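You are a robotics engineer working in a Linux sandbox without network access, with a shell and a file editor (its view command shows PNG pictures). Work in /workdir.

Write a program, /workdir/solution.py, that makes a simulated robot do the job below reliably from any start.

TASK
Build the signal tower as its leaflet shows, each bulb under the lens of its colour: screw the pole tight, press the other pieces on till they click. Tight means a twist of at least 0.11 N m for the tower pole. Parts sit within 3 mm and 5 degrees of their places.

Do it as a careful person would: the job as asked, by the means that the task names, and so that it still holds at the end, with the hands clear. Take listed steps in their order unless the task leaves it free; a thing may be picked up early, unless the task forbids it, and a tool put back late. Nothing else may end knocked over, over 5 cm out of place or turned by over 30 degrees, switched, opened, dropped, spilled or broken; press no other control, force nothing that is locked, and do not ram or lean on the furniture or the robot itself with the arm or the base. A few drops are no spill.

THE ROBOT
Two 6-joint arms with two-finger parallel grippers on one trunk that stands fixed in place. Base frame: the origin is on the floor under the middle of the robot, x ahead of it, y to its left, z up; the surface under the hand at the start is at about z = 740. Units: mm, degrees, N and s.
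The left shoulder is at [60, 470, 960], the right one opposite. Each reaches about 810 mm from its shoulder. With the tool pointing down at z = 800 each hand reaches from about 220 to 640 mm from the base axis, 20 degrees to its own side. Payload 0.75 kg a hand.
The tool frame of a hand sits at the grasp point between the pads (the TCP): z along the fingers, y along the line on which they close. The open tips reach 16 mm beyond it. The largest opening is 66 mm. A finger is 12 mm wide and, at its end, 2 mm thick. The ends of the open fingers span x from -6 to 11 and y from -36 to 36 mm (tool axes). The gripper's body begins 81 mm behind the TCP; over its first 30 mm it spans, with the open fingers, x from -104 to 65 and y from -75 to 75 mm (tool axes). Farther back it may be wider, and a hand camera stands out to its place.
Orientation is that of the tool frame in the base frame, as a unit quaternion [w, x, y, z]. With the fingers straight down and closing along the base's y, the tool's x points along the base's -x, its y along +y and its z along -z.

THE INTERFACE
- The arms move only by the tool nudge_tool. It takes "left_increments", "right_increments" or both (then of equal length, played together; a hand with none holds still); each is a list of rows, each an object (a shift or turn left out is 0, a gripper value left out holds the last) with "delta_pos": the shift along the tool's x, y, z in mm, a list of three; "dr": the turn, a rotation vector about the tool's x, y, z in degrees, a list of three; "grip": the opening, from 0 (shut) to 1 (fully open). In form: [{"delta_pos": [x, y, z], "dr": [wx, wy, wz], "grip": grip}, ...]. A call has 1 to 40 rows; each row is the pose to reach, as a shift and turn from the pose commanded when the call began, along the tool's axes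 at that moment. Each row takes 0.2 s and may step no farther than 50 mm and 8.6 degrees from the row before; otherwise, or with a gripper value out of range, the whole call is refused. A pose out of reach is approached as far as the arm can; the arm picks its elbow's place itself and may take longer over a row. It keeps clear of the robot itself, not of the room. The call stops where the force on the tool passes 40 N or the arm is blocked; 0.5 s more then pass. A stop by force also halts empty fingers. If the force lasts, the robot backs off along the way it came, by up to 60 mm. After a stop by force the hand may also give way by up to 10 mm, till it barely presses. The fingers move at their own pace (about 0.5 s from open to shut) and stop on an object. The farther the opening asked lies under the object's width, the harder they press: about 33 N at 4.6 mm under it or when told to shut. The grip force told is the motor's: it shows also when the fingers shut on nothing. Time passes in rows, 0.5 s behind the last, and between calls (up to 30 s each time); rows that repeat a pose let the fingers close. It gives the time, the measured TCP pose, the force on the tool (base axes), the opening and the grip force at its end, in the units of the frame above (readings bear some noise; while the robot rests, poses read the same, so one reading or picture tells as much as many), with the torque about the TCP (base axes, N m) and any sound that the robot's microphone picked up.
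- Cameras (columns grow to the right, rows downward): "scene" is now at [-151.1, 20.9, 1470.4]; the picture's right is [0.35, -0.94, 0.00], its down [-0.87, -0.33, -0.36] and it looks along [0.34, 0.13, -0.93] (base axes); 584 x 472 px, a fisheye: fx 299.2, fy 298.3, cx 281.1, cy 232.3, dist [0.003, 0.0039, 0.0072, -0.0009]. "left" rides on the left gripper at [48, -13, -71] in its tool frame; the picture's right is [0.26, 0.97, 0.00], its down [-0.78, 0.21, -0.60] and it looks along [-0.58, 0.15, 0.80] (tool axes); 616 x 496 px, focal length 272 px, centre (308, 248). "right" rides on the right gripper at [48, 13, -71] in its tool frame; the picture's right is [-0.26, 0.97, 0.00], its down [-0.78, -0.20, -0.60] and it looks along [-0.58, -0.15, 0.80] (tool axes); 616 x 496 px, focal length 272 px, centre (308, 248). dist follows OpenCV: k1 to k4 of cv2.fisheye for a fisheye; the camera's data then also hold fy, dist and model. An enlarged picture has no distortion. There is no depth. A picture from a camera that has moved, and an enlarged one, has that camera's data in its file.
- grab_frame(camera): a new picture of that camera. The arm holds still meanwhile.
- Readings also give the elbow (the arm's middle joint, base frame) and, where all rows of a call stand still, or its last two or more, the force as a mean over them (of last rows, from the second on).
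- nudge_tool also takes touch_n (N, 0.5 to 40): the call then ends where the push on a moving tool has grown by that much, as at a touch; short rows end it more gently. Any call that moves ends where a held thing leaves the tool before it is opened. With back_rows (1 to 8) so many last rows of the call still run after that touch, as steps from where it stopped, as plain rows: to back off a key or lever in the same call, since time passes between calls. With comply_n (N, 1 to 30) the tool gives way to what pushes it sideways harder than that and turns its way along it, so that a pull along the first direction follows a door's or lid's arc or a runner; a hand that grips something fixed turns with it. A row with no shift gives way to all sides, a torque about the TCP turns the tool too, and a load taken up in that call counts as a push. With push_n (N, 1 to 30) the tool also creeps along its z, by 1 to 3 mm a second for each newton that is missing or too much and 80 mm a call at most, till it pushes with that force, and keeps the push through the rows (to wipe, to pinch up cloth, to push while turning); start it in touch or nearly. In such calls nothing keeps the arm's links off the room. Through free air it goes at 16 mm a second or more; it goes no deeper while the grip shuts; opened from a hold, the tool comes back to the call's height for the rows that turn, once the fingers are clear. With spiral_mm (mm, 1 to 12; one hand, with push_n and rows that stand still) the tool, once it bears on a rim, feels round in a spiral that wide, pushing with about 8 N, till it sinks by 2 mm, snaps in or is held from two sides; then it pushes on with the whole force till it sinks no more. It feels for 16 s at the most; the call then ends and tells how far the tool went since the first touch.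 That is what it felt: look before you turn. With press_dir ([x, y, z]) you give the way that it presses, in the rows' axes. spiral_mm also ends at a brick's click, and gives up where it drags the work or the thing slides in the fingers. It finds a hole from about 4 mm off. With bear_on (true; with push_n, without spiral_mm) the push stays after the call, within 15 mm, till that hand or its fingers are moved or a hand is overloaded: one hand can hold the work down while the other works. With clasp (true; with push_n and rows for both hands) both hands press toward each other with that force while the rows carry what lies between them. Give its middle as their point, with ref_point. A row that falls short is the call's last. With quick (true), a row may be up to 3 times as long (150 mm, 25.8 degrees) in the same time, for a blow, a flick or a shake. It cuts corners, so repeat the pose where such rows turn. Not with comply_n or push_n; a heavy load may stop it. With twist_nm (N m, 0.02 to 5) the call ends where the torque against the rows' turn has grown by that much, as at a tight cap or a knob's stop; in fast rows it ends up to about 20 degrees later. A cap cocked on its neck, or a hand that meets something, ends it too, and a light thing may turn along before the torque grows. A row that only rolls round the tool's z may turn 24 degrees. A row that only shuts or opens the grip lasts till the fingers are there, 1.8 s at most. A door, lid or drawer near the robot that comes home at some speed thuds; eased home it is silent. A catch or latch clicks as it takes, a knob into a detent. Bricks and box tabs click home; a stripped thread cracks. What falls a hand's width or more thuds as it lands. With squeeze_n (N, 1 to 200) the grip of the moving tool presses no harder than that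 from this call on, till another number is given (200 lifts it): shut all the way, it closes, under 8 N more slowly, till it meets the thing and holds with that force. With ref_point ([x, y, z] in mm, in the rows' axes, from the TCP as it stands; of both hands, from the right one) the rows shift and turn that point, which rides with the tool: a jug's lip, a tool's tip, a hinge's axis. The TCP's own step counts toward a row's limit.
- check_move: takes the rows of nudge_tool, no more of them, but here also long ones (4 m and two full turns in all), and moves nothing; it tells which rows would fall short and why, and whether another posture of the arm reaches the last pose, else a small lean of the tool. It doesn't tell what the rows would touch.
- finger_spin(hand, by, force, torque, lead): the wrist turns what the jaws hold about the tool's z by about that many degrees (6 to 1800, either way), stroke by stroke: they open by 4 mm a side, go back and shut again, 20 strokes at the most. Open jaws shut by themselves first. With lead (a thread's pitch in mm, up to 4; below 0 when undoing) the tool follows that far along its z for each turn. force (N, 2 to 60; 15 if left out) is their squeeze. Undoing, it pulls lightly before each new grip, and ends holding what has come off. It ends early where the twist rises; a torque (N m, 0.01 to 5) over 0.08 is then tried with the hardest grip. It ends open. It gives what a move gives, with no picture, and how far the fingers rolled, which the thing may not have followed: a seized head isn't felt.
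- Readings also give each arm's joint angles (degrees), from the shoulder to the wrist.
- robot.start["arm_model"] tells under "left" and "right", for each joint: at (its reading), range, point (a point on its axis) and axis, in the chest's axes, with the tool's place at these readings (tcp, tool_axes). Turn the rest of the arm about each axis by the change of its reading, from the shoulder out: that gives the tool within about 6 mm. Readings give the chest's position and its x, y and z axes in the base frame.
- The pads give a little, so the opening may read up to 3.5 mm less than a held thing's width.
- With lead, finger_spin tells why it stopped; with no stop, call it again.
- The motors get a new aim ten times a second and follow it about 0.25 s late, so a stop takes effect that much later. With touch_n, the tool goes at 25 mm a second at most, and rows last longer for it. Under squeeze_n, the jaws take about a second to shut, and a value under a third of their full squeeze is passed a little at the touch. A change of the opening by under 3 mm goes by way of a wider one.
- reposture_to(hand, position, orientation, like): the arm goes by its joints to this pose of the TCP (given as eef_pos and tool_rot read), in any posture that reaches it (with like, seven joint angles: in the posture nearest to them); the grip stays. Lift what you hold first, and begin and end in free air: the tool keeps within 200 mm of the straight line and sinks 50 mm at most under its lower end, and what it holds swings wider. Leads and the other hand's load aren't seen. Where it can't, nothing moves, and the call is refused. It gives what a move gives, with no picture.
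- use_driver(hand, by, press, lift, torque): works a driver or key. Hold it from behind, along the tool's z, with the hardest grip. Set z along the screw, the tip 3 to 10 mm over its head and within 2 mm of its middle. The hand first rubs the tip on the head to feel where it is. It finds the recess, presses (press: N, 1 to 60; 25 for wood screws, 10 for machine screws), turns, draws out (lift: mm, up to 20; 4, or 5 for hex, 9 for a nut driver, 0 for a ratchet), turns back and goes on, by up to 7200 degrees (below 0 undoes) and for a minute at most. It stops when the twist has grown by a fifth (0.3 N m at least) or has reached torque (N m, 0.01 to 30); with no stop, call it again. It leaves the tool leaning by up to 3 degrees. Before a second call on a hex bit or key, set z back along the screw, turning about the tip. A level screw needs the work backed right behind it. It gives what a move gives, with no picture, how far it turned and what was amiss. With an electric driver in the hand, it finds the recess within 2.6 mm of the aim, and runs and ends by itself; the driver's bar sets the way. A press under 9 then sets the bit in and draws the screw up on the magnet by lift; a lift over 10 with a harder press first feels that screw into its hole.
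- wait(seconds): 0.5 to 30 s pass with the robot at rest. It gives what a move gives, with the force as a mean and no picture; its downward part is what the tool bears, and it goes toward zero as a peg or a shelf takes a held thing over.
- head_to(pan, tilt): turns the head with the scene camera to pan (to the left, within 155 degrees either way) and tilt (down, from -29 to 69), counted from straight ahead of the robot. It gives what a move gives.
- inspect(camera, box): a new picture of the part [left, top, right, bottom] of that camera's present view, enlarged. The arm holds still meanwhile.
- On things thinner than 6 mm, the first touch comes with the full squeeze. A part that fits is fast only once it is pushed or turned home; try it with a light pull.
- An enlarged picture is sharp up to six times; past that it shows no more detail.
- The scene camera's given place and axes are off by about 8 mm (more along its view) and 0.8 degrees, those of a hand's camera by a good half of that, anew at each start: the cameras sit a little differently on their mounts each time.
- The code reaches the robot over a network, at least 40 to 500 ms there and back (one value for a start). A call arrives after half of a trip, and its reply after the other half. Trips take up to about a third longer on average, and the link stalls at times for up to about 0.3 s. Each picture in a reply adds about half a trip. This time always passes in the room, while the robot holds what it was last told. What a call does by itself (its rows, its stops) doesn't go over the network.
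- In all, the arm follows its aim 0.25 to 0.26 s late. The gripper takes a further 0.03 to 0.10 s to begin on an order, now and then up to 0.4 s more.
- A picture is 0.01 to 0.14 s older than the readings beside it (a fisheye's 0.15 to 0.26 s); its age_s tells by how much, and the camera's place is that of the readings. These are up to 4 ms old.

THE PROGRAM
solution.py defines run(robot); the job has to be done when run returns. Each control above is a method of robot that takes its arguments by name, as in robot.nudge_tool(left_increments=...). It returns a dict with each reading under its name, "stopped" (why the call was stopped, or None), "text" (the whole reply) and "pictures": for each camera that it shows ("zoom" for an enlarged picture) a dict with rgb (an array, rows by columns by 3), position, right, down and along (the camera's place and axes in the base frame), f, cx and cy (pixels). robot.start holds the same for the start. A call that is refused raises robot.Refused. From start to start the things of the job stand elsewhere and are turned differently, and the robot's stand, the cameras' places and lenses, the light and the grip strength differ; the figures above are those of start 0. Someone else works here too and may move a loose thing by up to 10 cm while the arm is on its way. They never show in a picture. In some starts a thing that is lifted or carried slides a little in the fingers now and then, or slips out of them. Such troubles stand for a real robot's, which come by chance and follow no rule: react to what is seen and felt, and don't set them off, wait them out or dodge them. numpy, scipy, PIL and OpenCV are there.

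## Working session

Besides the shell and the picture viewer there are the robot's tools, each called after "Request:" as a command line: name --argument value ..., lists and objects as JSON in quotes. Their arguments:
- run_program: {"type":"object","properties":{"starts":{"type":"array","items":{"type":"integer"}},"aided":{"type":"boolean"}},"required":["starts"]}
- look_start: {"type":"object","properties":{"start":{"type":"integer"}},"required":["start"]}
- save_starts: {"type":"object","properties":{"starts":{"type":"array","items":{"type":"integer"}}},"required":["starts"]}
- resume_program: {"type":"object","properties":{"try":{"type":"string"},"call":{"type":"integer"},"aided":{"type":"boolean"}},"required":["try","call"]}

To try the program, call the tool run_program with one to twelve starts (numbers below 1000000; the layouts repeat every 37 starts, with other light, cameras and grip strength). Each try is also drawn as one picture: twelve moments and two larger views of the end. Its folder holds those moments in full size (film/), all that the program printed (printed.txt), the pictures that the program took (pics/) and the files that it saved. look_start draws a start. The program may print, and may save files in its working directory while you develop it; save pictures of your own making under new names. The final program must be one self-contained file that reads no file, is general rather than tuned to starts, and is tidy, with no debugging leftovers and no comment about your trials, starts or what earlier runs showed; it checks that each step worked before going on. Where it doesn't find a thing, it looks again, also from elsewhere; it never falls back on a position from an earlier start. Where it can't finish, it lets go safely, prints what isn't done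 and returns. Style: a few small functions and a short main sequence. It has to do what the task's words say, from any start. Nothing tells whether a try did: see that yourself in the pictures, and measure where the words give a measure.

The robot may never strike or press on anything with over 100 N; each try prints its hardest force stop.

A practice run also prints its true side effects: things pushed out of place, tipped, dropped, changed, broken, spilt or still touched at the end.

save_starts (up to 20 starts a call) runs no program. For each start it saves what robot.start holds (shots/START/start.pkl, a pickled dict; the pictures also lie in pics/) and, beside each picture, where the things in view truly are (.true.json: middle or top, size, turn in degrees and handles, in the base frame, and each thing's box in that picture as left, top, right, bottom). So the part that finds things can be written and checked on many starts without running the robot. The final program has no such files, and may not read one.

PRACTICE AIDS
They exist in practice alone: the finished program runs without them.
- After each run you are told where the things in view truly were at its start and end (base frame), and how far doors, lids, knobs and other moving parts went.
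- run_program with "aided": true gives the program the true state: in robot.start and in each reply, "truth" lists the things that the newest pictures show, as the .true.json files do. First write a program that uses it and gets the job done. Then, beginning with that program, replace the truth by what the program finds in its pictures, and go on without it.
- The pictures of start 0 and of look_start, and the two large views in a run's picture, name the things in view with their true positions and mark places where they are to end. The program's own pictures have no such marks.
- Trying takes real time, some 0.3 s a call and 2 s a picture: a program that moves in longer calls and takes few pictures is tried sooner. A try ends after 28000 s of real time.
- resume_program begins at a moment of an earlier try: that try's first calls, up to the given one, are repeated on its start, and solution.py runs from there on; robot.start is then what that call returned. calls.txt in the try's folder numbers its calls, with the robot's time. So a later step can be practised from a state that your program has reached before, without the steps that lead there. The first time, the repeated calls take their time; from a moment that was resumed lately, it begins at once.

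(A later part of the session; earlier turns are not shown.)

```bash
cd /workdir; wc -l dev/src/*; cat dev/build.sh; cat dev/src/a_head.py dev/src/b_shapes.py dev/src/c_arm.py
```

```text
   70 dev/src/a_head.py
  127 dev/src/b_shapes.py
   76 dev/src/c_arm.py
  140 dev/src/d_view.py
  103 dev/src/e_find.py
  183 dev/src/f_hand.py
  123 dev/src/g_plan.py
  102 dev/src/h_bench.py
  202 dev/src/i_skills.py
   80 dev/src/j_site.py
  222 dev/src/k_mount.py
   50 dev/src/z_main.py
 1478 total
#!/bin/bash
cd /workdir; cat dev/src/*.py > solution.py
[ "$1" = final ] || cat dev/tail.py >> solution.py
python -m py_compile solution.py && wc -l solution.py; python -m pyflakes solution.py 2>/dev/null | head
"""Builds the signal tower of the leaflet with both arms.

The head camera finds the parts. The hand cameras then fit each part's outline to the picture, since the
arms' own readings are some millimetres and degrees off. Units: mm, degrees, N; poses are (position, axes).
"""
from collections import defaultdict, namedtuple
from contextlib import suppress
from functools import cache
from itertools import product

import cv2
import numpy as np
from scipy.spatial import ConvexHull
from scipy.spatial.transform import Rotation

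UP = np.array([0.0, 0.0, 1.0])
TABLE_Z = 740.0


class Trouble(Exception):
    """A step did not work."""


# ---------------------------------------------------------------- geometry

def unit(v):
    return v / np.maximum(np.linalg.norm(v, axis=-1, keepdims=True), 1e-9)


def distance(a, b):
    return np.linalg.norm(np.subtract(a, b), axis=-1)


def turn(vector):
    return Rotation.from_rotvec(vector, degrees=True).as_matrix()


def turn_vector(axes):
    return Rotation.from_matrix(axes).as_rotvec(degrees=True)


def align(a, b):
    """The smallest rotation that takes direction a to direction b."""
    normal = np.cross(a, b)
    return turn(unit(normal) * np.degrees(np.arctan2(np.linalg.norm(normal), a @ b)))


def angle_between(a, b):
    return np.degrees(np.arccos(np.clip(a @ b, -1, 1)))


def same_tilt(direction, other):
    """The direction, raised or lowered till it is as steep as the other one."""
    return np.hypot(*other[:2]) * unit(direction * [1, 1, 0]) + other[2] * UP


def on_table(point):
    return np.array([point[0], point[1], TABLE_Z])


def leaning(heading, lean):
    """The rotation that swings the lower end of something upright by lean toward the heading."""
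    return turn(heading * UP) @ turn([0, -lean, 0])


def tool_axes(heading, lean):
    """The fingers point down and close across the heading."""
    return leaning(heading, lean) @ np.diag([-1.0, 1.0, -1.0])


# ---------------------------------------------------------------- the parts

RAY_STEPS = np.geomspace(0.7, 330, 60, dtype=np.float32)


class Shape:
    """A body of revolution: its straight walls, the circles that show as edges, and its radius by height."""

    def __init__(self, profile, rings, bore=0.0):
        profile = np.array(profile, float)
        self.walls = [(*a, *b) for a, b in zip(profile, profile[1:]) if b[1] - a[1] > 1.5]
        self.rings, self.bore, self.height = list(rings), bore, profile[-1, 1]
        self.radii = np.interp(np.arange(0.05, self.height, 0.1), profile[:, 1], profile[:, 0])

    @property
    def radius(self):
        return self.radii.max()

    def resting(self, spot, axis):
        """Where its base is when it rests on the table with this axis, its middle over the spot."""
        height = (self.radii * np.hypot(*axis[:2]) - np.arange(len(self.radii)) / 10 * axis[2]).max()
        return spot + height * UP - self.height / 2 * axis * [1, 1, 0]

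    def bulk(self, base, axis):
        """The upright cylinder round it: its base, radius and height."""
        sine, cosine = np.hypot(*axis[:2]), abs(axis[2])
        height = self.height * cosine + 2 * self.radius * sine
        return base + self.height / 2 * axis - height / 2 * UP, np.hypot(self.radius, self.height / 2 * sine), height

    def plus(self, other, seat, edges=True):
        """This shape with another one set on its axis, the seat above its base."""
        both = Shape([(0, 0), (0, max(self.height, seat + other.height))], self.rings)
        both.walls = list(self.walls)
        for radii, start in ((self.radii, 0), (other.radii, round(seat * 10))):
            both.radii[start:start + len(radii)] = np.maximum(both.radii[start:start + len(radii)], radii)
        if edges:
            both.walls += [(r0, z0 + seat, r1, z1 + seat) for r0, z0, r1, z1 in other.walls]
            both.rings += [(r, z + seat) for r, z in other.rings]
        return both

    def hides(self, base, axis, points, eye):
        """Which points the body hides from the eye."""
        start, way = np.float32(points - base), np.float32(unit(eye - points))
        z = (start @ np.float32(axis))[:, None] + (way @ np.float32(axis))[:, None] * RAY_STEPS
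        square = (start ** 2).sum(1)[:, None] + (2 * (start * way).sum(1)[:, None] + RAY_STEPS) * RAY_STEPS - z ** 2
        outer = self.radii.take((z * 10).astype(int), mode='clip') - 0.12
        return ((z > 0.1) & (z < self.height - 0.1) & (square < outer ** 2) & (square > 1.02 * self.bore ** 2 - 1)).any(1)

    def cover(self, base, axis=UP):
        return lambda points, eye: self.hides(base, axis, points, eye)

    def outline(self, base, axis, eye, spacing=1.2):
        """Points on the edges that the eye sees, and the edges' directions there."""
        near, side = across(axis, eye - base)
        eye_z, eye_r = (eye - base) @ axis, (eye - base) @ near
        points, tangents = [], []
        for r, z in self.rings:
            t = np.linspace(0, 2 * np.pi, max(8, int(2 * np.pi * r / spacing)), endpoint=False)[:, None]
            points.append(base + z * axis + r * (np.cos(t) * near + np.sin(t) * side))
            tangents.append(np.cos(t) * side - np.sin(t) * near)
        for r0, z0, r1, z1 in self.walls:
            c = (r0 + (r1 - r0) / (z1 - z0) * (eye_z - z0)) / eye_r
            count = max(1, int((z1 - z0) / spacing))
            for sign in (1, -1) if abs(c) < 1 else ():
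                out = c * near + sign * np.sqrt(1 - c * c) * side
                run = (z1 - z0) * axis + (r1 - r0) * out
                points.append(base + z0 * axis + r0 * out + (np.arange(count)[:, None] + 0.5) / count * run)
                tangents.append(np.tile(unit(run), (count, 1)))
        points, tangents = np.vstack(points), np.vstack(tangents)
        seen = ~self.hides(base, axis, points, eye)
        return points[seen], tangents[seen]


def across(axis, toward):
    """Two directions square to the axis, the first as near to the given one as can be."""
    near = unit(toward - np.multiply.outer(toward @ axis, axis))
    return near, np.cross(axis, near)


SPIGOT = Shape([(21, 0), (21, 4.8), (19.7, 6)], [(21, 4.8), (19.7, 6)])
PIN = Shape([(4, 0), (4, 8), (3, 9)], [(4, 0), (3, 9)])
STUD = Shape([(6, 0), (6, 11), (5, 12)], [(5, 12)])
HEXAGON = Shape([(14, 0), (14, 10)], [])
FOOT = Shape([(50, 0), (50, 13), (49, 14)], [(50, 0), (49.4, 13.7)]).plus(HEXAGON, 14, False).plus(STUD, 24)
COLLAR = Shape([(28, 0), (28, 11), (24, 15)], [(28, 0), (28, 11), (24, 15), (16.5, 15)], bore=16.5)
POLE = Shape([(12.5, 0), (12.5, 63.5), (12, 64)], [(12.5, 0), (12.3, 63.7), (6.35, 64)])
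HOUSING = Shape([(17, 0), (25, 8), (25, 36)], [(17, 0), (25, 8), (25, 36)]).plus(SPIGOT, 36).plus(PIN, 42)
BULB = Shape([(9, 0), (9, 10), (8.5, 10.5), (8.5, 21), (7.5, 25), (0, 28)], [(9, 0), (8.8, 10.2), (7.5, 25)])
LENS = Shape([(25, 0), (25, 40)], [(25, 0), (25, 37), (25, 40)]).plus(SPIGOT, 40).plus(PIN, 46)
BUZZER = Shape([(25, 0), (25, 26)], [(25, z) for z in (0, 11, 21, 26)] + [(21, 26)]).plus(SPIGOT, 26)
COVER = Shape([(25, 0), (25, 12), (15, 14.7), (0, 16)], [(25, 0), (25, 12)])

# seat: height of its base in the finished tower; entry: how far above the seat it first meets the part below;
# hold: height on it where the pads grip; width: across the pads; paint: its colours, each at a radius and height
Part = namedtuple('Part', 'name shape seat entry hold width paint')


def tier(colour, seat):
    return [Part(f'{colour} bulb', BULB, seat + 6, 9, 19, 17, [(colour, 8, 17), (colour, 4, 26)]),
            Part(f'{colour} lens', LENS, seat, 6, 27, 50, [(colour, 24, 15), (colour, 24, 30), ('matt', 14, 46)])]


PARTS = [Part('foot', FOOT, 0, 0, 30, 27, [('matt', 44, 14), ('matt', 34, 14)]),
         Part('collar', COLLAR, 14, 10, 15, 56, [('light', 20, 15), ('light', 25, 14)]),
         Part('pole', POLE, 24, 12, 40, 25, [('light', 9.5, 64), ('matt', 2, 63), ('mirror', 11, 35)]),
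         Part('housing', HOUSING, 74, 14, 24, 50, [('gloss', 24, 12), ('gloss', 24, 30), ('matt', 14, 42)]),
         *tier('green', 110), *tier('amber', 150), *tier('red', 190),
         Part('buzzer', BUZZER, 230, 6, 19, 50, [('light', 24, 25), ('light', 24, 6), ('matt', 14, 32)]),
         Part('cover', COVER, 256, 6, 14, 50, [('gloss', 24, 6), ('matt', 20, 13), ('matt', 6, 15)])]


def rest_axes(shape):
    """The ways in which a part comes to rest: upright, on its side, and on its top or on the pin there."""
    tilts = (90, 152) if shape in (HOUSING, LENS) else (90,)
    return [UP] + [leaning(heading, tilt) @ UP for tilt, heading in product(tilts, range(0, 360, 15))] \
        + [-UP] * (shape in (COLLAR, BUZZER, COVER))


@cache
def tower_shape(count):
    """The tower with its first parts in place. The collar has play, so its edges don't count."""
    tower = FOOT
    for part in PARTS[1:count]:
        tower = tower.plus(part.shape, part.seat, edges=part.shape is not COLLAR)
    return tower


# ---------------------------------------------------------------- arm kinematics

UPPER_ARM, FOREARM, WRIST_TO_TCP, REACH = 305.8, 300.0, 199.7, 588.0
JOINT_AXES = np.array([[0, 0, 1], [0, 1, 0], [0, 1, 0], [1, 0, 0], [0, 1, 0], [1, 0, 0]], float)
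LINKS = [0, UPPER_ARM, FOREARM, 0, WRIST_TO_TCP, 0]
STIFFNESS = np.array([43, 265, 227, 78, 37, 10.4])  # N m per radian
FRICTION = np.array([0.25, 1.2, 0.55, 0.3, 0.35, 0.3])  # how far a joint trails its command
SAG = np.array([0, 0.4, 0, 0, 0, 0])  # how far its load bends it
RUN_IN = np.array([0.3, 2.6, 1.8, 0.5, -1.2, 0])  # a swing as in going down, wider than the friction's slack
LOWEST = np.array([-100, -150, 10, -110, 13, -165])  # the wrist bends one way only, clear of its singularity
HIGHEST = np.array([100, -11, 160, 110, 118, 165])
FLANGE = turn([0, 90, 0])


def joints_for(shoulder, position, axes, reach=UPPER_ARM + FOREARM - 0.1):
    """Joint angles for a pose; where it is too far, for the nearest pose on the way to it."""
    wrist = position - WRIST_TO_TCP * axes[:, 2] - shoulder
    span = np.clip(np.linalg.norm(wrist), 100, reach)
    pan, rise = np.degrees([np.arctan2(wrist[1], wrist[0]), np.arcsin(unit(wrist)[2])])
    upper, fore = (np.degrees(np.arccos((a * a + span * span - b * b) / (2 * a * span)))
                   for a, b in ((UPPER_ARM, FOREARM), (FOREARM, UPPER_ARM)))
    rest = (turn(pan * UP) @ turn([0, fore - rise, 0])).T @ axes @ FLANGE.T
    wrist_angles = np.arctan2(rest[1, 0], -rest[2, 0]), np.arccos(rest[0, 0]), np.arctan2(rest[0, 1], rest[0, 2])
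    return np.r_[pan, -rise - upper, upper + fore, np.degrees(wrist_angles)]


def linkage(shoulder, joints):
    """The places and axes of the six joints, and the tool's pose."""
    position, frame, places, axes = shoulder, np.eye(3), [], []
    for rotation, axis, length in zip(turn(JOINT_AXES * joints[:, None]), JOINT_AXES, LINKS):
        places.append(position)
        axes.append(frame @ axis)
        frame = frame @ rotation
        position = position + length * frame[:, 0]
    return np.array(places), np.array(axes), (position, frame @ FLANGE)


def straight(start, end, step=35.0, turn_step=7.0):
    """Poses along a straight line, without the first."""
    spin = turn_vector(end[1] @ start[1].T)
    count = int(max(1, np.ceil(distance(end[0], start[0]) / step), np.ceil(np.linalg.norm(spin) / turn_step)))
    return [(start[0] + t * (end[0] - start[0]), turn(t * spin) @ start[1]) for t in np.arange(1, count + 1) / count]


def raised(pose, height):
    return pose[0] + height * UP, pose[1]


def drawn_back(pose, length):
    return pose[0] - length * pose[1][:, 2], pose[1]


def rolled(pose, angle):
    return pose[0], pose[1] @ turn([0, 0, angle])


def reachable(shoulder, pose):
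    """The pose, or the nearest one that the arm can take."""
    return linkage(shoulder, joints_for(shoulder, *pose, REACH).clip(LOWEST, HIGHEST))[2]


def swing(shoulder, start, end):
    """Poses on the way that turns all joints evenly, which stays in reach and off the wrist's singularity."""
    first, last = joints_for(shoulder, *start), joints_for(shoulder, *end)
    count = 1 + int(np.abs(last - first).max() / 7)
    return [linkage(shoulder, joints)[2] for joints in np.linspace(first, last, count + 1)[1:]]


def yielding(shoulder, pose, force):
    """The shift and turn of the command that make the soft joints press the tool down with this force, and only down."""
    places, axes, (tip, _) = linkage(shoulder, joints_for(shoulder, *pose))
    levers = np.cross(axes, tip - places)
    bends = levers @ (-force * UP) / 1000 / STIFFNESS
    return bends @ levers, np.degrees(bends @ axes)
```

```bash
cd /workdir; cat dev/src/d_view.py dev/src/e_find.py
```

```text
# ---------------------------------------------------------------- fitting outlines to pictures

Fit = namedtuple('Fit', 'base axis score')


class View:
    """A picture with its camera's place. covers are tests that tell which points something nearer hides."""

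    def __init__(self, picture, camera=None, covers=()):
        self.eye, self.axes = camera or camera_of(picture)
        self.f, self.centre, self.covers = picture['f'], np.array([picture['cx'], picture['cy']]), list(covers)
        self.rgb = cv2.GaussianBlur(picture['rgb'].astype(np.float32), (0, 0), 0.9)
        level = 8 * np.sqrt(cv2.GaussianBlur(self.rgb.mean(2), (0, 0), 3) / 100 + 0.1)[..., None]
        self.slopes = cv2.Sobel(self.rgb, -1, 1, 0) / level, cv2.Sobel(self.rgb, -1, 0, 1) / level
        self.maps = {}

    def pixels(self, points):
        local = (points - self.eye) @ self.axes
        return self.centre + self.f * local[..., :2] / np.maximum(local[..., 2:], 1.0)

    def scale(self, point):
        """Pixels to a millimetre at this point."""
        return self.f / max((point - self.eye) @ self.axes[:, 2], 30)

    def frames(self, points):
        pixels = self.pixels(points)
        return np.all((pixels > 3) & (pixels < np.array(self.rgb.shape[1::-1]) - 4), axis=-1)

    def uncovered(self, points):
        return ~np.any([np.zeros(len(points), bool)] + [cover(points, self.eye) for cover in self.covers], axis=0)

    def normals(self, points, tangents):
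        along = unit(self.pixels(points + tangents) - self.pixels(points - tangents))
        return along[:, ::-1] * [-1, 1]

    def edges(self, points, normals, reach):
        """How many pixels along its normal each point lies from the likeliest edge, and that edge's clearness."""
        steps = np.arange(-np.ceil(2.5 * reach + 1), np.ceil(2.5 * reach + 1) + 0.1, 0.5)
        spots = self.pixels(points)[:, None] + normals[:, None] * steps[:, None]
        strength = contrast(*(sample(slope, spots) for slope in self.slopes), *normals.T[:, :, None, None])
        before, here, after = strength[:, :-2], strength[:, 1:-1], strength[:, 2:]
        clearness = np.where((here >= before) & (here > after), here / (here + 4), 0)
        best = np.arange(len(points)), np.argmax(clearness * np.exp(-0.5 * (steps[1:-1] / reach) ** 2), axis=1)
        peak = (before - after)[best] / np.minimum((before - 2 * here + after)[best], -1e-6)
        return steps[1:-1][best[1]] + 0.25 * peak.clip(-1, 1), clearness[best]

    def pose_step(self, points, tangents, pivot, reach, stiffness, pull):
        """The shift and the turn about the pivot that bring the points onto edges, held back by a prior."""
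        normals = self.normals(points, tangents)
        offsets, clearness = self.edges(points, normals, reach)
        moves = [*np.eye(3)[:, None], *(np.radians(np.cross(axis, points - pivot)) for axis in np.eye(3))]
        jacobian = np.column_stack([((self.pixels(points + 0.01 * move) - self.pixels(points)) * normals).sum(1) * 100
                                    for move in moves])
        step = np.zeros(6)
        for _ in range(4):
            weights = 0.15 * clearness / (1 + ((offsets - jacobian @ step) / (0.7 * reach)) ** 2) ** 2 / reach ** 2
            step = np.linalg.solve(jacobian.T @ (jacobian * weights[:, None]) + np.diag(stiffness),
                                   jacobian.T @ (weights * offsets) + stiffness * pull)
        return step[:3], step[3:], np.sum(clearness * np.exp(-0.5 * (offsets / reach) ** 2))

    def edge_maps(self, cell):
        """Coarse maps of how edge-like each place is, for eight directions."""
        maps = self.maps.setdefault(cell, [])
        for angle in np.arange(len(maps), 8) * np.pi / 8:
            strength = contrast(*self.slopes, np.float32(np.cos(angle)), np.float32(np.sin(angle)))
            spread = cv2.dilate(strength / (strength + 4), np.ones((cell // 2 * 2 + 1,) * 2))
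            maps.append(cv2.GaussianBlur(spread, (0, 0), 0.6 * cell)[::cell, ::cell])
        return np.array(maps)


def camera_of(picture):
    axes = np.column_stack([picture['right'], picture['down'], picture['along']])
    return np.array(picture['position'], float), Rotation.from_matrix(axes).as_matrix()


def sample(image, spots):
    return cv2.remap(image, spots.astype(np.float32), None, cv2.INTER_LINEAR, borderMode=cv2.BORDER_REPLICATE)


def contrast(slope_x, slope_y, normal_x, normal_y):
    """How much more the colour changes along the normal than across it."""
    return np.maximum(np.linalg.norm(slope_x * normal_x + slope_y * normal_y, axis=2)
                      - np.linalg.norm(slope_y * normal_x - slope_x * normal_y, axis=2), 0)


def pivot_height(shape):
    return max(shape.height / 2, shape.height - 40)


def refine(view, shape, base, axis, shift=10.0, tilt=4.0, prior=None):
    """Fits a shape that is within about 2 mm. shift and tilt tell how far it may be from the prior pose."""
    height, (base0, axis0) = pivot_height(shape), prior or (base, axis)
    pivot, score = base + height * axis, 0.0
    for reach in (1.6, 1.2, 0.8, 0.6, 0.4, 0.25, 0.25):
        points, tangents = shape.outline(pivot - height * axis, axis, view.eye)
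        seen = view.frames(points) & view.uncovered(points)
        if seen.sum() < 10:
            return Fit(base0, axis0, 0.0)
        pull = np.r_[base0 + height * axis0 - pivot, np.degrees(np.cross(axis, axis0))]
        move, spin, support = view.pose_step(points[seen], tangents[seen], pivot, max(1.0, reach * view.scale(pivot)),
                                             np.repeat([shift, tilt], 3) ** -2.0, pull)
        pivot, axis, score = pivot + move, turn(spin) @ axis, support / max(seen.sum(), 0.3 * len(points))
    return Fit(pivot - height * axis, axis, score)


def locate(view, shape, base, axis, spread, tilt=3.0):
    """Searches the picture for a shape up to spread away from where it is expected, and fits it."""
    height = pivot_height(shape)
    pivot = base + height * axis
    cell = max(1, round(view.scale(pivot)))
    span = int(spread * view.scale(pivot) / cell) + 1
    maps = np.pad(view.edge_maps(cell), ((0, 0), (2 * span,) * 2, (2 * span,) * 2), constant_values=0.1)
    depths = 0.04 * distance(pivot, view.eye) * np.arange(-4, 5)
    near, side = across(axis, view.eye - base)
    rings = int(np.ceil(tilt / 3))
    tilts = [turn(0.8 * tilt * ring / rings * (np.cos(a) * near + np.sin(a) * side)) @ axis
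             for ring in range(1, rings + 1) for a in np.arange(6 * ring) * np.pi / 3 / ring]
    guesses = []
    for lean in [axis] + (tilts if shape.height * np.radians(tilt) > 3.5 else []):
        for depth in depths[np.abs(depths) < 0.7 * spread + 2]:
            middle = pivot + depth * unit(pivot - view.eye)
            points, tangents = shape.outline(middle - height * lean, lean, view.eye, 2.0)
            seen = view.uncovered(points)
            directions = np.round(np.arctan2(*view.normals(points, tangents).T[::-1]) * 8 / np.pi).astype(int) % 8
            corners = np.round(view.pixels(points) / cell).astype(int) + span
            total, size = np.zeros((2 * span + 1,) * 2, np.float32), 2 * span + 1
            for (u, v), direction in zip(corners[seen], directions[seen]):
                if 0 <= u <= maps.shape[2] - size and 0 <= v <= maps.shape[1] - size:
                    total += maps[direction, v:v + size, u:u + size] - 0.1
            for v, u in np.argwhere(total == cv2.dilate(total, np.ones((5, 5)))):
                moved = middle + view.axes[:, :2] @ [u - span, v - span] * cell / view.scale(middle)
                guesses.append((total[v, u] / max(seen.sum(), 1), moved, lean))
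    starts = []
    for _, middle, lean in sorted(guesses, key=lambda guess: -guess[0]):
        if len(starts) < 5 and all(distance(middle, other) > 3 for other, _ in starts):
            starts.append((middle, lean))
    return max((refine(view, shape, middle - height * lean, lean, 10.0, tilt, (middle - height * axis, axis))
                for middle, lean in starts), key=lambda fit: fit.score)


# ---------------------------------------------------------------- finding the parts on the table

# Brightness, red less green and blue less green, as logarithms against the table's colour; then their spreads.
PAINTS = {'table': ((-0.1, 0.0, 0.0), (0.4, 0.13, 0.13)), 'mirror': ((-0.42, 0.0, 0.0), (0.25, 0.12, 0.12)),
          'matt': ((-0.6, 0.36, 0.13), (0.4, 0.12, 0.12)), 'gloss': ((-1.4, 0.05, 0.02), (0.45, 0.2, 0.15)),
          'light': ((0.1, 0.3, 0.1), (0.4, 0.13, 0.12)), 'green': ((-0.6, -0.65, -0.42), (0.7, 0.3, 0.2)),
          'amber': ((-0.4, 0.68, -0.68), (0.7, 0.25, 0.35)), 'red': ((-0.5, 1.1, 0.05), (0.7, 0.35, 0.2))}
CELL = 4.0
GRID = np.stack(np.broadcast_arrays(*np.ogrid[200:860:CELL, -520:520:CELL], TABLE_Z), axis=-1)


def mosaic(pictures):
    """Joins enlarged pictures of one camera into one."""
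    f = min(picture['f'] for picture in pictures)
    corners = [(np.array([(0, 0), p['rgb'].shape[1::-1]]) - (p['cx'], p['cy'])) * f / p['f'] for p in pictures]
    low, high = np.min(corners, axis=(0, 1)), np.max(corners, axis=(0, 1))
    rgb = np.zeros((*(high - low).astype(int)[::-1], 3), np.uint8)
    for picture, (corner, _) in zip(pictures, corners):
        placing = np.column_stack([np.eye(2) * f / picture['f'], corner - low])
        cv2.warpAffine(picture['rgb'], placing, rgb.shape[1::-1], rgb, borderMode=cv2.BORDER_TRANSPARENT)
    return {**pictures[0], 'rgb': rgb, 'f': f, 'cx': -low[0], 'cy': -low[1]}


def paint_maps(view):
    """For each paint, how much every pixel looks like it."""
    red, green, blue = np.log(view.rgb + 8).transpose(2, 0, 1)
    colours = np.dstack([(red + green + blue) / 3, red - green, blue - green])
    greenish = (colours[..., 1] < -0.18) & (np.abs(colours[..., 2] + 0.12) < 0.25) & (green > 4)
    colours -= np.median(colours[greenish], axis=0) if greenish.any() else 0
    return {name: np.exp(-0.5 * (((colours - np.float32(mean)) / np.float32(spread)) ** 2).sum(2))
            for name, (mean, spread) in PAINTS.items()}


def paint_score(view, maps, part, bases, axis):
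    """How well the colours fit the part at each of these places, less how far its main colour runs on outside it."""
    near, side = across(axis, view.eye - bases[:, None])
    far_end, near_end = (0, part.shape.height)[::1 if (view.eye - bases.mean(0)) @ axis > 0 else -1]

    def likeness(paint, radius, height, angles):
        t = np.radians(angles)[:, None]
        points = bases[:, None] + height * axis + radius * (np.cos(t) * near + np.sin(t) * side)
        return sample(maps[paint], view.pixels(points))

    inside = np.mean([likeness(*spot, [-65, -35, 0, 35, 65]).mean(1) for spot in part.paint], axis=0)
    paint, outer = part.paint[0][0], part.shape.radius + 8
    outside = np.hstack([likeness(paint, outer, part.paint[0][2], [-90, 90]), likeness(paint, outer, far_end, [0]),
                         likeness(paint, outer, near_end, [180])])
    return inside - 0.6 * outside.mean(1)


def table_mask(view, maps):
    """Which cells of the grid are table, with what stands on it closed over."""
    bare = (sample(maps['table'], view.pixels(GRID)) > 0.3) & view.frames(GRID)
    bare = np.pad(cv2.morphologyEx(bare.astype(np.uint8), cv2.MORPH_OPEN, np.ones((3, 3))), 40)
    return cv2.morphologyEx(bare, cv2.MORPH_CLOSE, np.ones((36, 36)))[41:-39, 41:-39] > 0


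def candidates_for(view, maps, part, axis, table):
    """Up to three places where both the colours and the outline of the part fit, each with its merit."""
    (paint, radius, height), shape = part.paint[0], part.shape
    bases = shape.resting(GRID, axis)
    marks = bases + radius * across(axis, view.eye - bases)[0] + height * axis
    likely = table & (sample(maps[paint], view.pixels(marks)) > 0.15)
    bases = bases[likely][view.uncovered(marks[likely])][:30000]
    scores = paint_score(view, maps, part, bases, axis) if len(bases) else np.zeros(1)
    for _ in range(3):
        if scores.max() < 0.3:
            return
        base, colour, height = bases[scores.argmax()], scores.max(), pivot_height(shape)
        scores[distance(bases, base) < 30] = 0
        fit = locate(view, shape, base, axis, max(8, 0.4 * shape.radius), 1.0 if axis is UP else 3.0)
        ray = fit.base + height * fit.axis - view.eye
        if fit.score > 0.4:
            place = on_table(view.eye + ray * (base + height * axis - view.eye)[2] / ray[2])
            yield colour + 2 * fit.score, part, place, same_tilt(fit.axis, axis)


def find_parts(view, maps, parts, suspects):
    """The place and axis of each part that the view shows clearly. The suspects may have fallen, and come last."""
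    table, found = table_mask(view, maps), {}
    standing = [part for part in parts if part.name not in suspects]
    for group in (standing[:1], standing, standing, parts):
        candidates = [candidate for part in group if part.name not in found
                      for axis in (rest_axes(part.shape) if part.name in suspects else [UP])
                      for candidate in candidates_for(view, maps, part, axis, table)]
        for _, part, place, axis in sorted(candidates, key=lambda candidate: -candidate[0]):
            if part.name not in found and all(distance(place, other) > 28 for other, _ in found.values()):
                found[part.name] = place, axis
                view.covers.append(part.shape.cover(part.shape.resting(place, axis), axis))
    return found


def leaflet_posts(table):
    """Upright cylinders (x, y, radius, top) that stand for what rises behind the free table, as the leaflets do."""
    behind = np.maximum.accumulate(table, axis=0) & ~table
    depth = cv2.distanceTransform(behind.astype(np.uint8), cv2.DIST_L2, 5) * CELL
    posts = []
    for inset, radius, height in ((20, 20, 110), (60, 30, 270)):
        for contour in cv2.findContours(np.uint8(depth > inset), cv2.RETR_EXTERNAL, cv2.CHAIN_APPROX_NONE)[0]:
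            posts += [(*GRID[row, column, :2], radius, TABLE_Z + height) for column, row in contour[::6, 0]]
    return posts
```

```bash
cd /workdir; cat dev/src/f_hand.py dev/src/g_plan.py dev/src/h_bench.py
```

```text
# ---------------------------------------------------------------- one arm with its gripper and camera

OPEN_WIDTH = 66.0
FIRM = 60  # more than the grip can give; under any such limit the jaws shut slowly and don't jolt things
PAD = np.array([2.0, 0.0, 4.0])  # the middle of the pads, in tool axes
TIP_NEAR, TIP_FAR = np.array([9.75, 0.35, 16.6]), np.array([-0.2, 0, 15.6])  # a finger's corners, y from its pad
BACK_NEAR, BACK_FAR = np.array([15.4, 16, -15]), np.array([-17, 4.65, -30])
FINGER = [np.array([TIP_NEAR, TIP_FAR, (9.75, 2, 16), (0, 2, 16), (20, 29, -41), (20, 5.8, -41), (-28, 7.7, -60),
                    (-28, 30, -60), (20, 7.7, -60)]),
          np.array([(x, y, z) for y in (6, 36) for x, z in ((20, -41), (29, -44), (32, -52), (30, -62), (0, -62))])]


def both_fingers(points, width):
    return [(points + [0, width / 2, 0]) * [1, side, 1] for side in (1, -1)]


def finger_cover(pose, width):
    hulls = [ConvexHull(pose[0] + corners @ pose[1].T).equations
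             for piece in FINGER for corners in both_fingers(piece, width)]

    def cover(points, eye):
        hidden = np.zeros(len(points), bool)
        for planes in hulls:
            rate = (points - eye) @ planes[:, :3].T
            crossing = (0.6 - planes[:, :3] @ eye - planes[:, 3]) / np.where(np.abs(rate) < 1e-9, 1e-9, rate)
            hidden |= np.where(rate < 0, crossing, 0).max(1) < np.where(rate >= 0, crossing, 1).min(1).clip(max=1)
        return hidden
    return cover


def camera_by_fingers(picture, told, width):
    """The hand camera's true place and axes in the tool frame, from the fingers' edges in its picture."""
    view = View(picture, told)
    lines = [(a + np.linspace(0.12, 0.9, count)[:, None] * (b - a), unit(b - a))
             for a, b, count in ((TIP_NEAR, BACK_NEAR, 24), (TIP_NEAR, TIP_FAR, 8), (TIP_FAR, BACK_FAR, 30))]
    points = np.vstack(both_fingers(np.vstack([line for line, _ in lines]), width))
    tangents = np.vstack(both_fingers(np.vstack([np.tile(way, (len(line), 1)) for line, way in lines]), 0))
    shifts = np.mgrid[-12:12.1:1.5, -12:12.1:1.5, -12:12.1:1.5].reshape(3, -1).T
    grey, normals = cv2.GaussianBlur(view.rgb.mean(2), (0, 0), 3), view.normals(points, tangents)
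    one, other = (sample(grey, view.pixels(points - shifts[:, None]) + gap * normals) for gap in (4, -4))
    view.eye = view.eye + shifts[np.minimum(np.abs(one - other), 60).mean(1).argmax()]
    turned = np.zeros(3)
    for reach in (6, 4, 3, 2, 1.5, 1, 1):
        move, spin, _ = view.pose_step(points, tangents, view.eye, reach, np.repeat([1e-3, 1], 3), np.r_[0, 0, 0, -turned])
        view.eye, view.axes, turned = view.eye - move, turn(-spin) @ view.axes, turned + spin
    return view.eye, view.axes


class Hand:
    """read: the pose that the motors give; aim: the one last commanded; error: the turn from read to true axes."""

    def __init__(self, robot, side):
        self.robot, self.side, self.lens = robot, side, robot.start['pictures'][side]
        self.shoulder = np.add(robot.start['chest position'], robot.start['arm_model'][side]['point'][1])
        self.snaps = self.pops = 0  # the joints heard to click home, and to come apart
        self.take(robot.start)
        self.aim, self.error = self.read, np.eye(3)
        eye, axes = camera_of(self.lens)
        self.told_mount = (eye - self.read[0]) @ self.read[1], self.read[1].T @ axes
        self.mount = camera_by_fingers(self.lens, self.told_mount, self.width)
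        self.load = self.grasped = None  # the part in the fingers; its base and axis in the tool frame
        self.sighting = None  # the tower's base and the error, as this hand last saw them there
        self.misses = []  # the axes of the grasps that have just failed

    def take(self, reply):
        w, x, y, z = reply[self.side + '_tool_rot']
        self.read = np.array(reply[self.side + '_eef_pos']), Rotation.from_quat([x, y, z, w]).as_matrix()
        self.width = reply[self.side + '_width']
        heard = ' '.join(line for line in reply['text'].splitlines() if line.startswith('heard'))
        self.snaps, self.pops = self.snaps + heard.count('snap'), self.pops + heard.count('pop')

    @property
    def pose(self):
        return self.read[0], self.error @ self.read[1]

    @property
    def camera(self):
        position, axes = self.pose
        return position + axes @ self.mount[0], axes @ self.mount[1]

    @property
    def held(self):
        """Base and axis of the part in the fingers."""
        position, axes = self.pose
        return position + axes @ self.grasped[0], axes @ self.grasped[1]

    def note_held(self, base, axis):
        position, axes = self.pose
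        self.grasped = (base - position) @ axes, axis @ axes

    def heading(self, point):
        return np.degrees(np.arctan2(*(point - self.shoulder)[1::-1]))

    def radial(self, point):
        return distance(point[..., :2], self.shoulder[:2])

    def send(self, poses, grip=None, may_stop=False, **options):
        """Commands the poses as rows, and gives why it stopped early, if it may."""
        for first in range(0, len(poses), 40):
            (origin, frame), batch = self.aim, poses[first:first + 40]
            rows = [{'delta_pos': ((position - origin) @ frame).tolist(), 'dr': turn_vector(frame.T @ axes).tolist(),
                     **({} if grip is None else {'grip': grip})} for position, axes in batch]
            reply = self.robot.nudge_tool(**{self.side + '_increments': rows}, **options)
            self.take(reply)
            self.aim = self.read if reply['stopped'] or 'out of reach' in reply['text'] else batch[-1]
            if reply['stopped'] and not may_stop:
                raise Trouble(f'the {self.side} arm was stopped: {reply["stopped"]}')
            if reply['stopped']:
                return reply['stopped']

    def play(self, poses, **options):
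        """Goes through the poses, with more between them where they lie too far apart."""
        return self.send([pose for a, b in zip([self.aim] + poses, poses) for pose in straight(a, b, 45, 8.2)], **options)

    def roll(self, angle, step, **options):
        count = int(np.ceil(abs(angle) / step))
        return self.send([rolled(self.aim, angle * (k + 1) / count) for k in range(count)], **options)

    def glide(self, pose):
        """Goes straight from where the tool is, with each joint's command ahead of it by what friction takes."""
        path = np.array([joints_for(self.shoulder, *step, REACH).clip(LOWEST, HIGHEST)
                         for step in [self.read] + straight(self.read, pose, 12)])
        commands = path - SAG + FRICTION * np.tanh(np.gradient(path, axis=0) / 0.15)
        self.play([linkage(self.shoulder, joints)[2] for joints in commands], may_stop=True)

    def rise(self, height):
        self.glide(raised(self.read, height))

    def grip(self, opening, **options):
        self.send([self.aim] * 3, grip=opening, **options)

    def settle(self, pose, tolerance=0.8, run_in=True):
        """Brings the soft arm to a true pose. The run-in, a small swing from above, makes its joints lag alike each time."""
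        goal = joints_for(self.shoulder, pose[0], self.error.T @ pose[1])
        for _ in range(3):
            gain = np.interp(distance(pose[0], self.read[0]), (1, 5), (0.6, 1))
            command = joints_for(self.shoulder, *self.aim) + gain * (goal - joints_for(self.shoulder, *self.read))
            shares = (1, 1, 0.6, 0.3, 0.1, 0, 0) if run_in else (0, 0)
            path = [linkage(self.shoulder, command - share * RUN_IN)[2] for share in shares]
            self.play(straight(self.aim, path[0], 25 if run_in else 6, 5) + path[1:])
            if self.read[0][2] - self.aim[0][2] > 30:
                raise Trouble(f'the {self.side} hand meets something on its way down')
            miss = pose[0] - self.read[0]
            if np.linalg.norm(miss * [1, 1, 0.3]) < tolerance or (self.load and miss[2] > 3):
                return  # a load that has sunk lower may have caught on what is under it

    def press(self, pose, force, **options):
        """Goes slowly to the command that lies this force beyond the pose."""
        shift, spin = yielding(self.shoulder, self.read, force)
        target = pose[0] + shift, turn(spin) @ pose[1]
        return self.play(straight(self.aim, target, 4, 1) + [target], **options)

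    def let_go(self):
        """Takes the pressure off and opens."""
        self.load = None
        self.play(straight(self.aim, self.read, 12, 2), may_stop=True)
        for _ in range(3):
            if self.width < OPEN_WIDTH - 3:
                self.grip(1, may_stop=True)

    def look(self, *bodies):
        """An enlarged view of upright cylinders, each given as (base, radius, height)."""
        angles = np.arange(8) * np.pi / 4
        circle = np.column_stack([np.cos(angles), np.sin(angles), 0 * angles])
        points = np.vstack([base + radius * circle + z * UP for base, radius, height in bodies for z in (0, height)])
        local = (points - self.camera[0]) @ self.camera[1]
        pixels = [self.lens['cx'], self.lens['cy']] + self.lens['f'] * local[:, :2] / np.maximum(local[:, 2:], 10)
        size = np.array(self.lens['rgb'].shape[1::-1])
        low, high = pixels.min(0).clip(0, size - 60), pixels.max(0).clip(60, size)
        box = np.r_[np.minimum(low, high - 60), high].round().astype(int).tolist()
        picture = self.robot.inspect(camera=self.side, box=box)['pictures']['zoom']
        eye, axes = camera_of(picture)  # the arm creeps, and the picture tells where it has got to
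        axes = axes @ self.told_mount[1].T
        self.read = eye - axes @ self.told_mount[0], axes
        return View(picture, self.camera, [finger_cover(self.pose, self.width)])

    def level_by(self, fit, axis=UP):
        """Corrects the error by something that truly has this axis, and gives where its base is then."""
        correction = align(fit.axis, axis)
        self.error = correction @ self.error
        return self.read[0] + correction @ (fit.base - self.read[0])


# ---------------------------------------------------------------- keeping clear of things

FINGER_POINTS = [(x, side * (OPEN_WIDTH / 2 + y), z) for side in (1, -1)
                 for z, thick, far, near in ((15, 2, 0, 10), (3, 8, -5, 12), (-10, 13, -10, 14), (-24, 20, -15, 17),
                                             (-42, 32, -21, 26), (-60, 36, -28, 32))
                 for y in (0, thick) for x in (far, (far + near) / 2, near)]
BODY_POINTS = [(x, side * y, z) for side in (1, -1) for z in (-81, -115)
               for x, y in ((-104, 0), (-104, 28), (-70, 28), (-38, 50), (-38, 75), (0, 75), (38, 75), (38, 50), (0, 0))]
CAMERA_POINTS = [(65, y, z) for y in (-32, 0, 32) for z in (-62, -110)]
TOOL_POINTS = np.array(FINGER_POINTS + BODY_POINTS + CAMERA_POINTS, float)
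EASY = 9  # the cost up to which a grasp has room and reach enough
APPROACH_Z = TABLE_Z + 100  # from this height down, a hand steers by its camera


def clearance(hand, poses, posts):
    """The least room between the arm with its load, in any of these poses, and the posts or the table."""
    balls = []
    for position, axes in poses:
        places = linkage(hand.shoulder, joints_for(hand.shoulder, position, axes))[0]
        tool = np.column_stack([position + TOOL_POINTS @ axes.T, np.zeros(len(TOOL_POINTS))])
        arm = [np.r_[places[3] + t * (places[2] - places[3]), 38] for t in (0, 0.15, 0.3, 0.5, 0.75)]
        arm += [np.r_[position - back * axes[:, 2], 42] for back in (130, 165)]
        if hand.load:
            base, axis = position + axes @ hand.grasped[0], axes @ hand.grasped[1]
            rim = hand.load.shape.radius * np.array(across(axis, np.array([1.0, 0.3, 0.1])))
            arm += [np.r_[base + z * axis + offset, 0] for z in (0, hand.load.shape.height) for offset in (*rim, *-rim)]
        balls += [tool, arm]
    over_table = min((np.array(group)[len(FINGER_POINTS):, 2] - TABLE_Z).min() for group in balls[::2])
    balls = np.vstack(balls)
    beside, above = distance(balls[:, None, :2], posts[:, :2]) - posts[:, 2], balls[:, 2:3] - posts[:, 3]
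    gaps = np.where((beside > 0) & (above > 0), np.hypot(beside, above), np.maximum(beside, above))
    return min(over_table, (gaps - balls[:, 3:]).min())


def strain(hand, pose):
    """By how many millimetres and degrees the pose is beyond what the arm can take."""
    position, axes = reachable(hand.shoulder, pose)
    return distance(position, pose[0]) + np.linalg.norm(turn_vector(axes.T @ pose[1]))


def travel(hand, pose, posts, **options):
    """Up, across and down to a true pose, no higher than it takes to pass everything with room to spare."""
    start, end, routes = hand.aim, (pose[0], hand.error.T @ pose[1]), []
    for height in np.arange(max(hand.read[0][2], end[0][2]), TABLE_Z + 400, 20):
        rise, fall = ([reachable(hand.shoulder, step) for step in straight(a, raised(a, max(0, height + 12 - a[0][2])))]
                      for a in (start, end))
        crossing = swing(hand.shoulder, rise[-1], fall[-1])
        room = min(clearance(hand, rise[-1:] + crossing, posts) - 40, clearance(hand, rise + fall, posts) - 8, 0)
        routes.append((room, rise + crossing + fall[-2::-1] + [reachable(hand.shoulder, end)]))
        if room == 0:
            break
    hand.play(max(routes, key=lambda route: route[0])[1], **options)


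def grasp_pose(part, base, axes, axis=UP):
    """The tool's pose that grips a part, with the finger tips just clear of what it rests on."""
    pad, height = PAD * [part.shape is not POLE, 1, 1], part.shape.resting(part.hold * axis, axis)[2]
    tip_depth = max((axes @ (pad - tip))[2] for tip in (TIP_NEAR, TIP_FAR))
    return base + part.hold * axis + max(0, tip_depth + 2 - height) * UP - axes @ pad, axes


def approach(pose):
    """Where the way to a grasp begins: back along the fingers, so that the camera has the part in view."""
    return drawn_back(pose, max(50, APPROACH_Z - pose[0][2]) / -pose[1][2, 2])


def grasp_cost(hand, part, spot, axes, posts, axis=UP):
    """What speaks against gripping or setting down like this: too little room, or too long a reach."""
    low = grasp_pose(part, part.shape.resting(spot, axis), axes, axis)
    high = approach(low)
    overreach = strain(hand, low) + 0.3 * max(strain(hand, high), strain(hand, raised(low, 70)))
    if overreach > 12:
        return np.inf
    above = [raised(low, height) for height in (45, 100, 170, 240)] + [raised(high, height) for height in (80, 160)]
    room = clearance(hand, [low] + straight(low, high) + [reachable(hand.shoulder, pose) for pose in above], posts)
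    failed = sum(np.linalg.norm(turn_vector(axes.T @ other)) < 40 for other in hand.misses)
    return overreach + 4 * failed + 0.2 * max(0, 25 - room) + 1.0 * max(0, 12 - room) + 5 * max(0, 4 - room)


def best_grasp(hand, part, base, lean, posts, limit=np.inf):
    """The cost and the axes of the best way to grip with this lean, turned as little as can be."""
    best = limit, None
    for offset in sorted(range(-150, 151, 15), key=abs):
        if 0.02 * abs(offset) < best[0]:
            axes = tool_axes(hand.heading(base) + offset, lean)
            best = min(best, (0.02 * abs(offset) + grasp_cost(hand, part, base, axes, posts), axes), key=lambda b: b[0])
    return best if best[1] is not None else (np.inf, None)


Plan = namedtuple('Plan', 'cost hand lean axes')


def plan_grasp(hands, part, base, posts, lean_cost):
    """Chooses the hand, the lean and the heading for a pick. lean_cost(hand, lean) stands for what follows it."""
    best = Plan(np.inf, None, None, None)
    options = [(lean_cost(hand, lean), hand, lean) for hand in hands if hand.radial(base) < 790
               for lean in range(0, 50, 4)]
    for later, hand, lean in sorted(options, key=lambda option: option[0]):
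        if later < best.cost:
            cost, axes = best_grasp(hand, part, base, lean, posts, best.cost - later)
            best = min(best, Plan(later + cost, hand, lean, axes), key=lambda plan: plan.cost)
    return best


def over_tower(hand, part, base, lean, gap):
    """The pose that holds the part this far above its seat."""
    return grasp_pose(part, base + (part.seat + gap) * UP, tool_axes(hand.heading(base), lean))


def safe_gap(part):
    """How far above its seat a part is well over all of the tower."""
    return tower_shape(PARTS.index(part)).height - part.seat + 22


def mounting_cost(hand, part, base, lean):
    """What speaks against this lean at the tower. Some lean lets the camera see past the part; the pole takes none."""
    overreach = strain(hand, over_tower(hand, part, base, lean, 0)) \
        + 0.4 * strain(hand, over_tower(hand, part, base, lean, safe_gap(part)))
    if overreach > 12 or (part.shape is POLE and lean):
        return np.inf
    return overreach + (0 if part.shape is POLE else 0.15 * abs(lean - (8 if part.shape is COLLAR else 16)))


# ---------------------------------------------------------------- what is where

def tower_posts(base, count):
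    return [(*base[:2], FOOT.radius, TABLE_Z + 14), (*base[:2], 26, TABLE_Z + tower_shape(count).height)]


class Bench:
    """The hands, the places of the tower and the loose parts, and how many parts the tower has."""

    def __init__(self, robot):
        self.robot, self.hands = robot, [Hand(robot, side) for side in ('left', 'right')]
        self.places, self.site, self.built, self.leaflets = {}, None, 1, []
        self.offset, self.room = np.zeros(3), None  # from the head camera's places to the arms'; map of free table
        self.watcher = None  # the hand that saw the tower last
        self.axes, self.suspects = defaultdict(lambda: UP), set()  # how each part rests; those that may have fallen

    @property
    def tower(self):
        return PARTS[0]._replace(shape=tower_shape(self.built))

    @property
    def loose(self):
        return PARTS[self.built:]

    @property
    def open_joints(self):
        """How many of the pressed-on parts are not fast, going by the sounds."""
        return max(self.built - 3, 0) - sum(hand.snaps - hand.pops for hand in self.hands)

    def posts(self, *without):
        """All that stands on the table as upright cylinders (x, y, radius, top)."""
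        posts = [(*self.places[part.name][:2], radius, TABLE_Z + height)
                 for part in self.loose if part.name in self.places and part.name not in without
                 for _, radius, height in [part.shape.bulk(0, self.axes[part.name])]]
        if 'foot' in self.places and 'foot' not in without:
            posts += tower_posts(self.places['foot'], self.built)
        return np.array(posts + [np.add(post, [*self.offset[:2], 0, 0]) for post in self.leaflets] + [(0, 0, 0, 0)])

    def shift_by(self, shift):
        self.offset = self.offset + shift
        self.places.update({name: place + shift for name, place in self.places.items() if name != 'foot'})

    def room_at(self, points):
        """How far these points are from the table's edges and the leaflet."""
        return sample(self.room, ((points - self.offset - GRID[0, 0]) / CELL)[None, :, 1::-1])[0]

    def park(self, *hands):
        for hand in hands or self.hands:
            spot = np.array([300, 1.06 * hand.shoulder[1], TABLE_Z + 330])
            if distance(hand.aim[0], spot) > 15:
                travel(hand, (spot, tool_axes(0, 10)), self.posts(), grip=1)

    def only(self, hand):
        self.park(*[other for other in self.hands if other is not hand])

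    def survey(self):
        """Finds the tower and the loose parts with the head camera, and with the hands' what that one misses."""
        self.park()
        wide = self.robot.head_to(pan=0, tilt=55)['pictures'].get('scene') or self.robot.start['pictures']['scene']
        boxes = [np.tile([wide['cx'], wide['cy']], 2) + wide['f'] * np.array([x - 0.25, -0.34, x + 0.25, 0.16])
                 for x in (-0.4, 0, 0.4)]
        view = View(mosaic([self.robot.inspect(camera='scene', box=box.round().astype(int).tolist())['pictures']['zoom']
                            for box in boxes]))
        maps, wanted = paint_maps(view), [self.tower] + self.loose
        if self.room is None:
            table = table_mask(view, maps)
            self.room = cv2.distanceTransform(table.astype(np.uint8), cv2.DIST_L2, 5) * np.float32(CELL)
            self.leaflets = leaflet_posts(table)
        missing = self.note(find_parts(view, maps, wanted, self.suspects), wanted, self.offset)
        last_places = [self.places[part.name] for part in missing if part.name in self.places]
        for spot in last_places + [on_table(spot) for spot in product((400, 600), (-200, 0, 200))]:
            if missing:
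                missing = self.look_from_hand(spot, 150, missing)
        self.park()
        for part in missing:
            self.places.pop(part.name, None)
        self.suspects.update(part.name for part in missing if part.name != 'foot')

    def note(self, found, wanted, shift):
        """Notes those of the wanted parts that were found, and gives the others."""
        for name in found.keys() & {part.name for part in wanted}:
            self.places[name], self.axes[name] = found[name][0] + shift, found[name][1]
        return [part for part in wanted if part.name not in found]

    def look_from_hand(self, spot, radius, missing):
        """Looks at the table round the spot with a hand's camera, and gives the parts that are still missing."""
        hand = min(self.hands, key=lambda one: one.radial(spot))
        self.only(hand)
        position = spot - 150 * unit((spot - hand.shoulder) * [1, 1, 0]) + 300 * UP
        travel(hand, (position, tool_axes(hand.heading(spot), 24)), self.posts(), grip=1)
        view, names = hand.look((spot, radius, 50)), {part.name for part in missing}
        seen = find_parts(view, paint_maps(view), [self.tower] + self.loose, self.suspects & names)
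        drifts = [self.places[name] - seen[name][0] for name in seen.keys() & self.places.keys() - names]
        drifts = [drift for drift in drifts if np.linalg.norm(drift) < 50] or [np.zeros(3)]
        return self.note(seen, missing, np.median(drifts, axis=0))

    def place_of(self, part):
        if part.name not in self.places:
            raise Trouble(f'the {part.name} is nowhere to be seen')
        return self.places[part.name]
```

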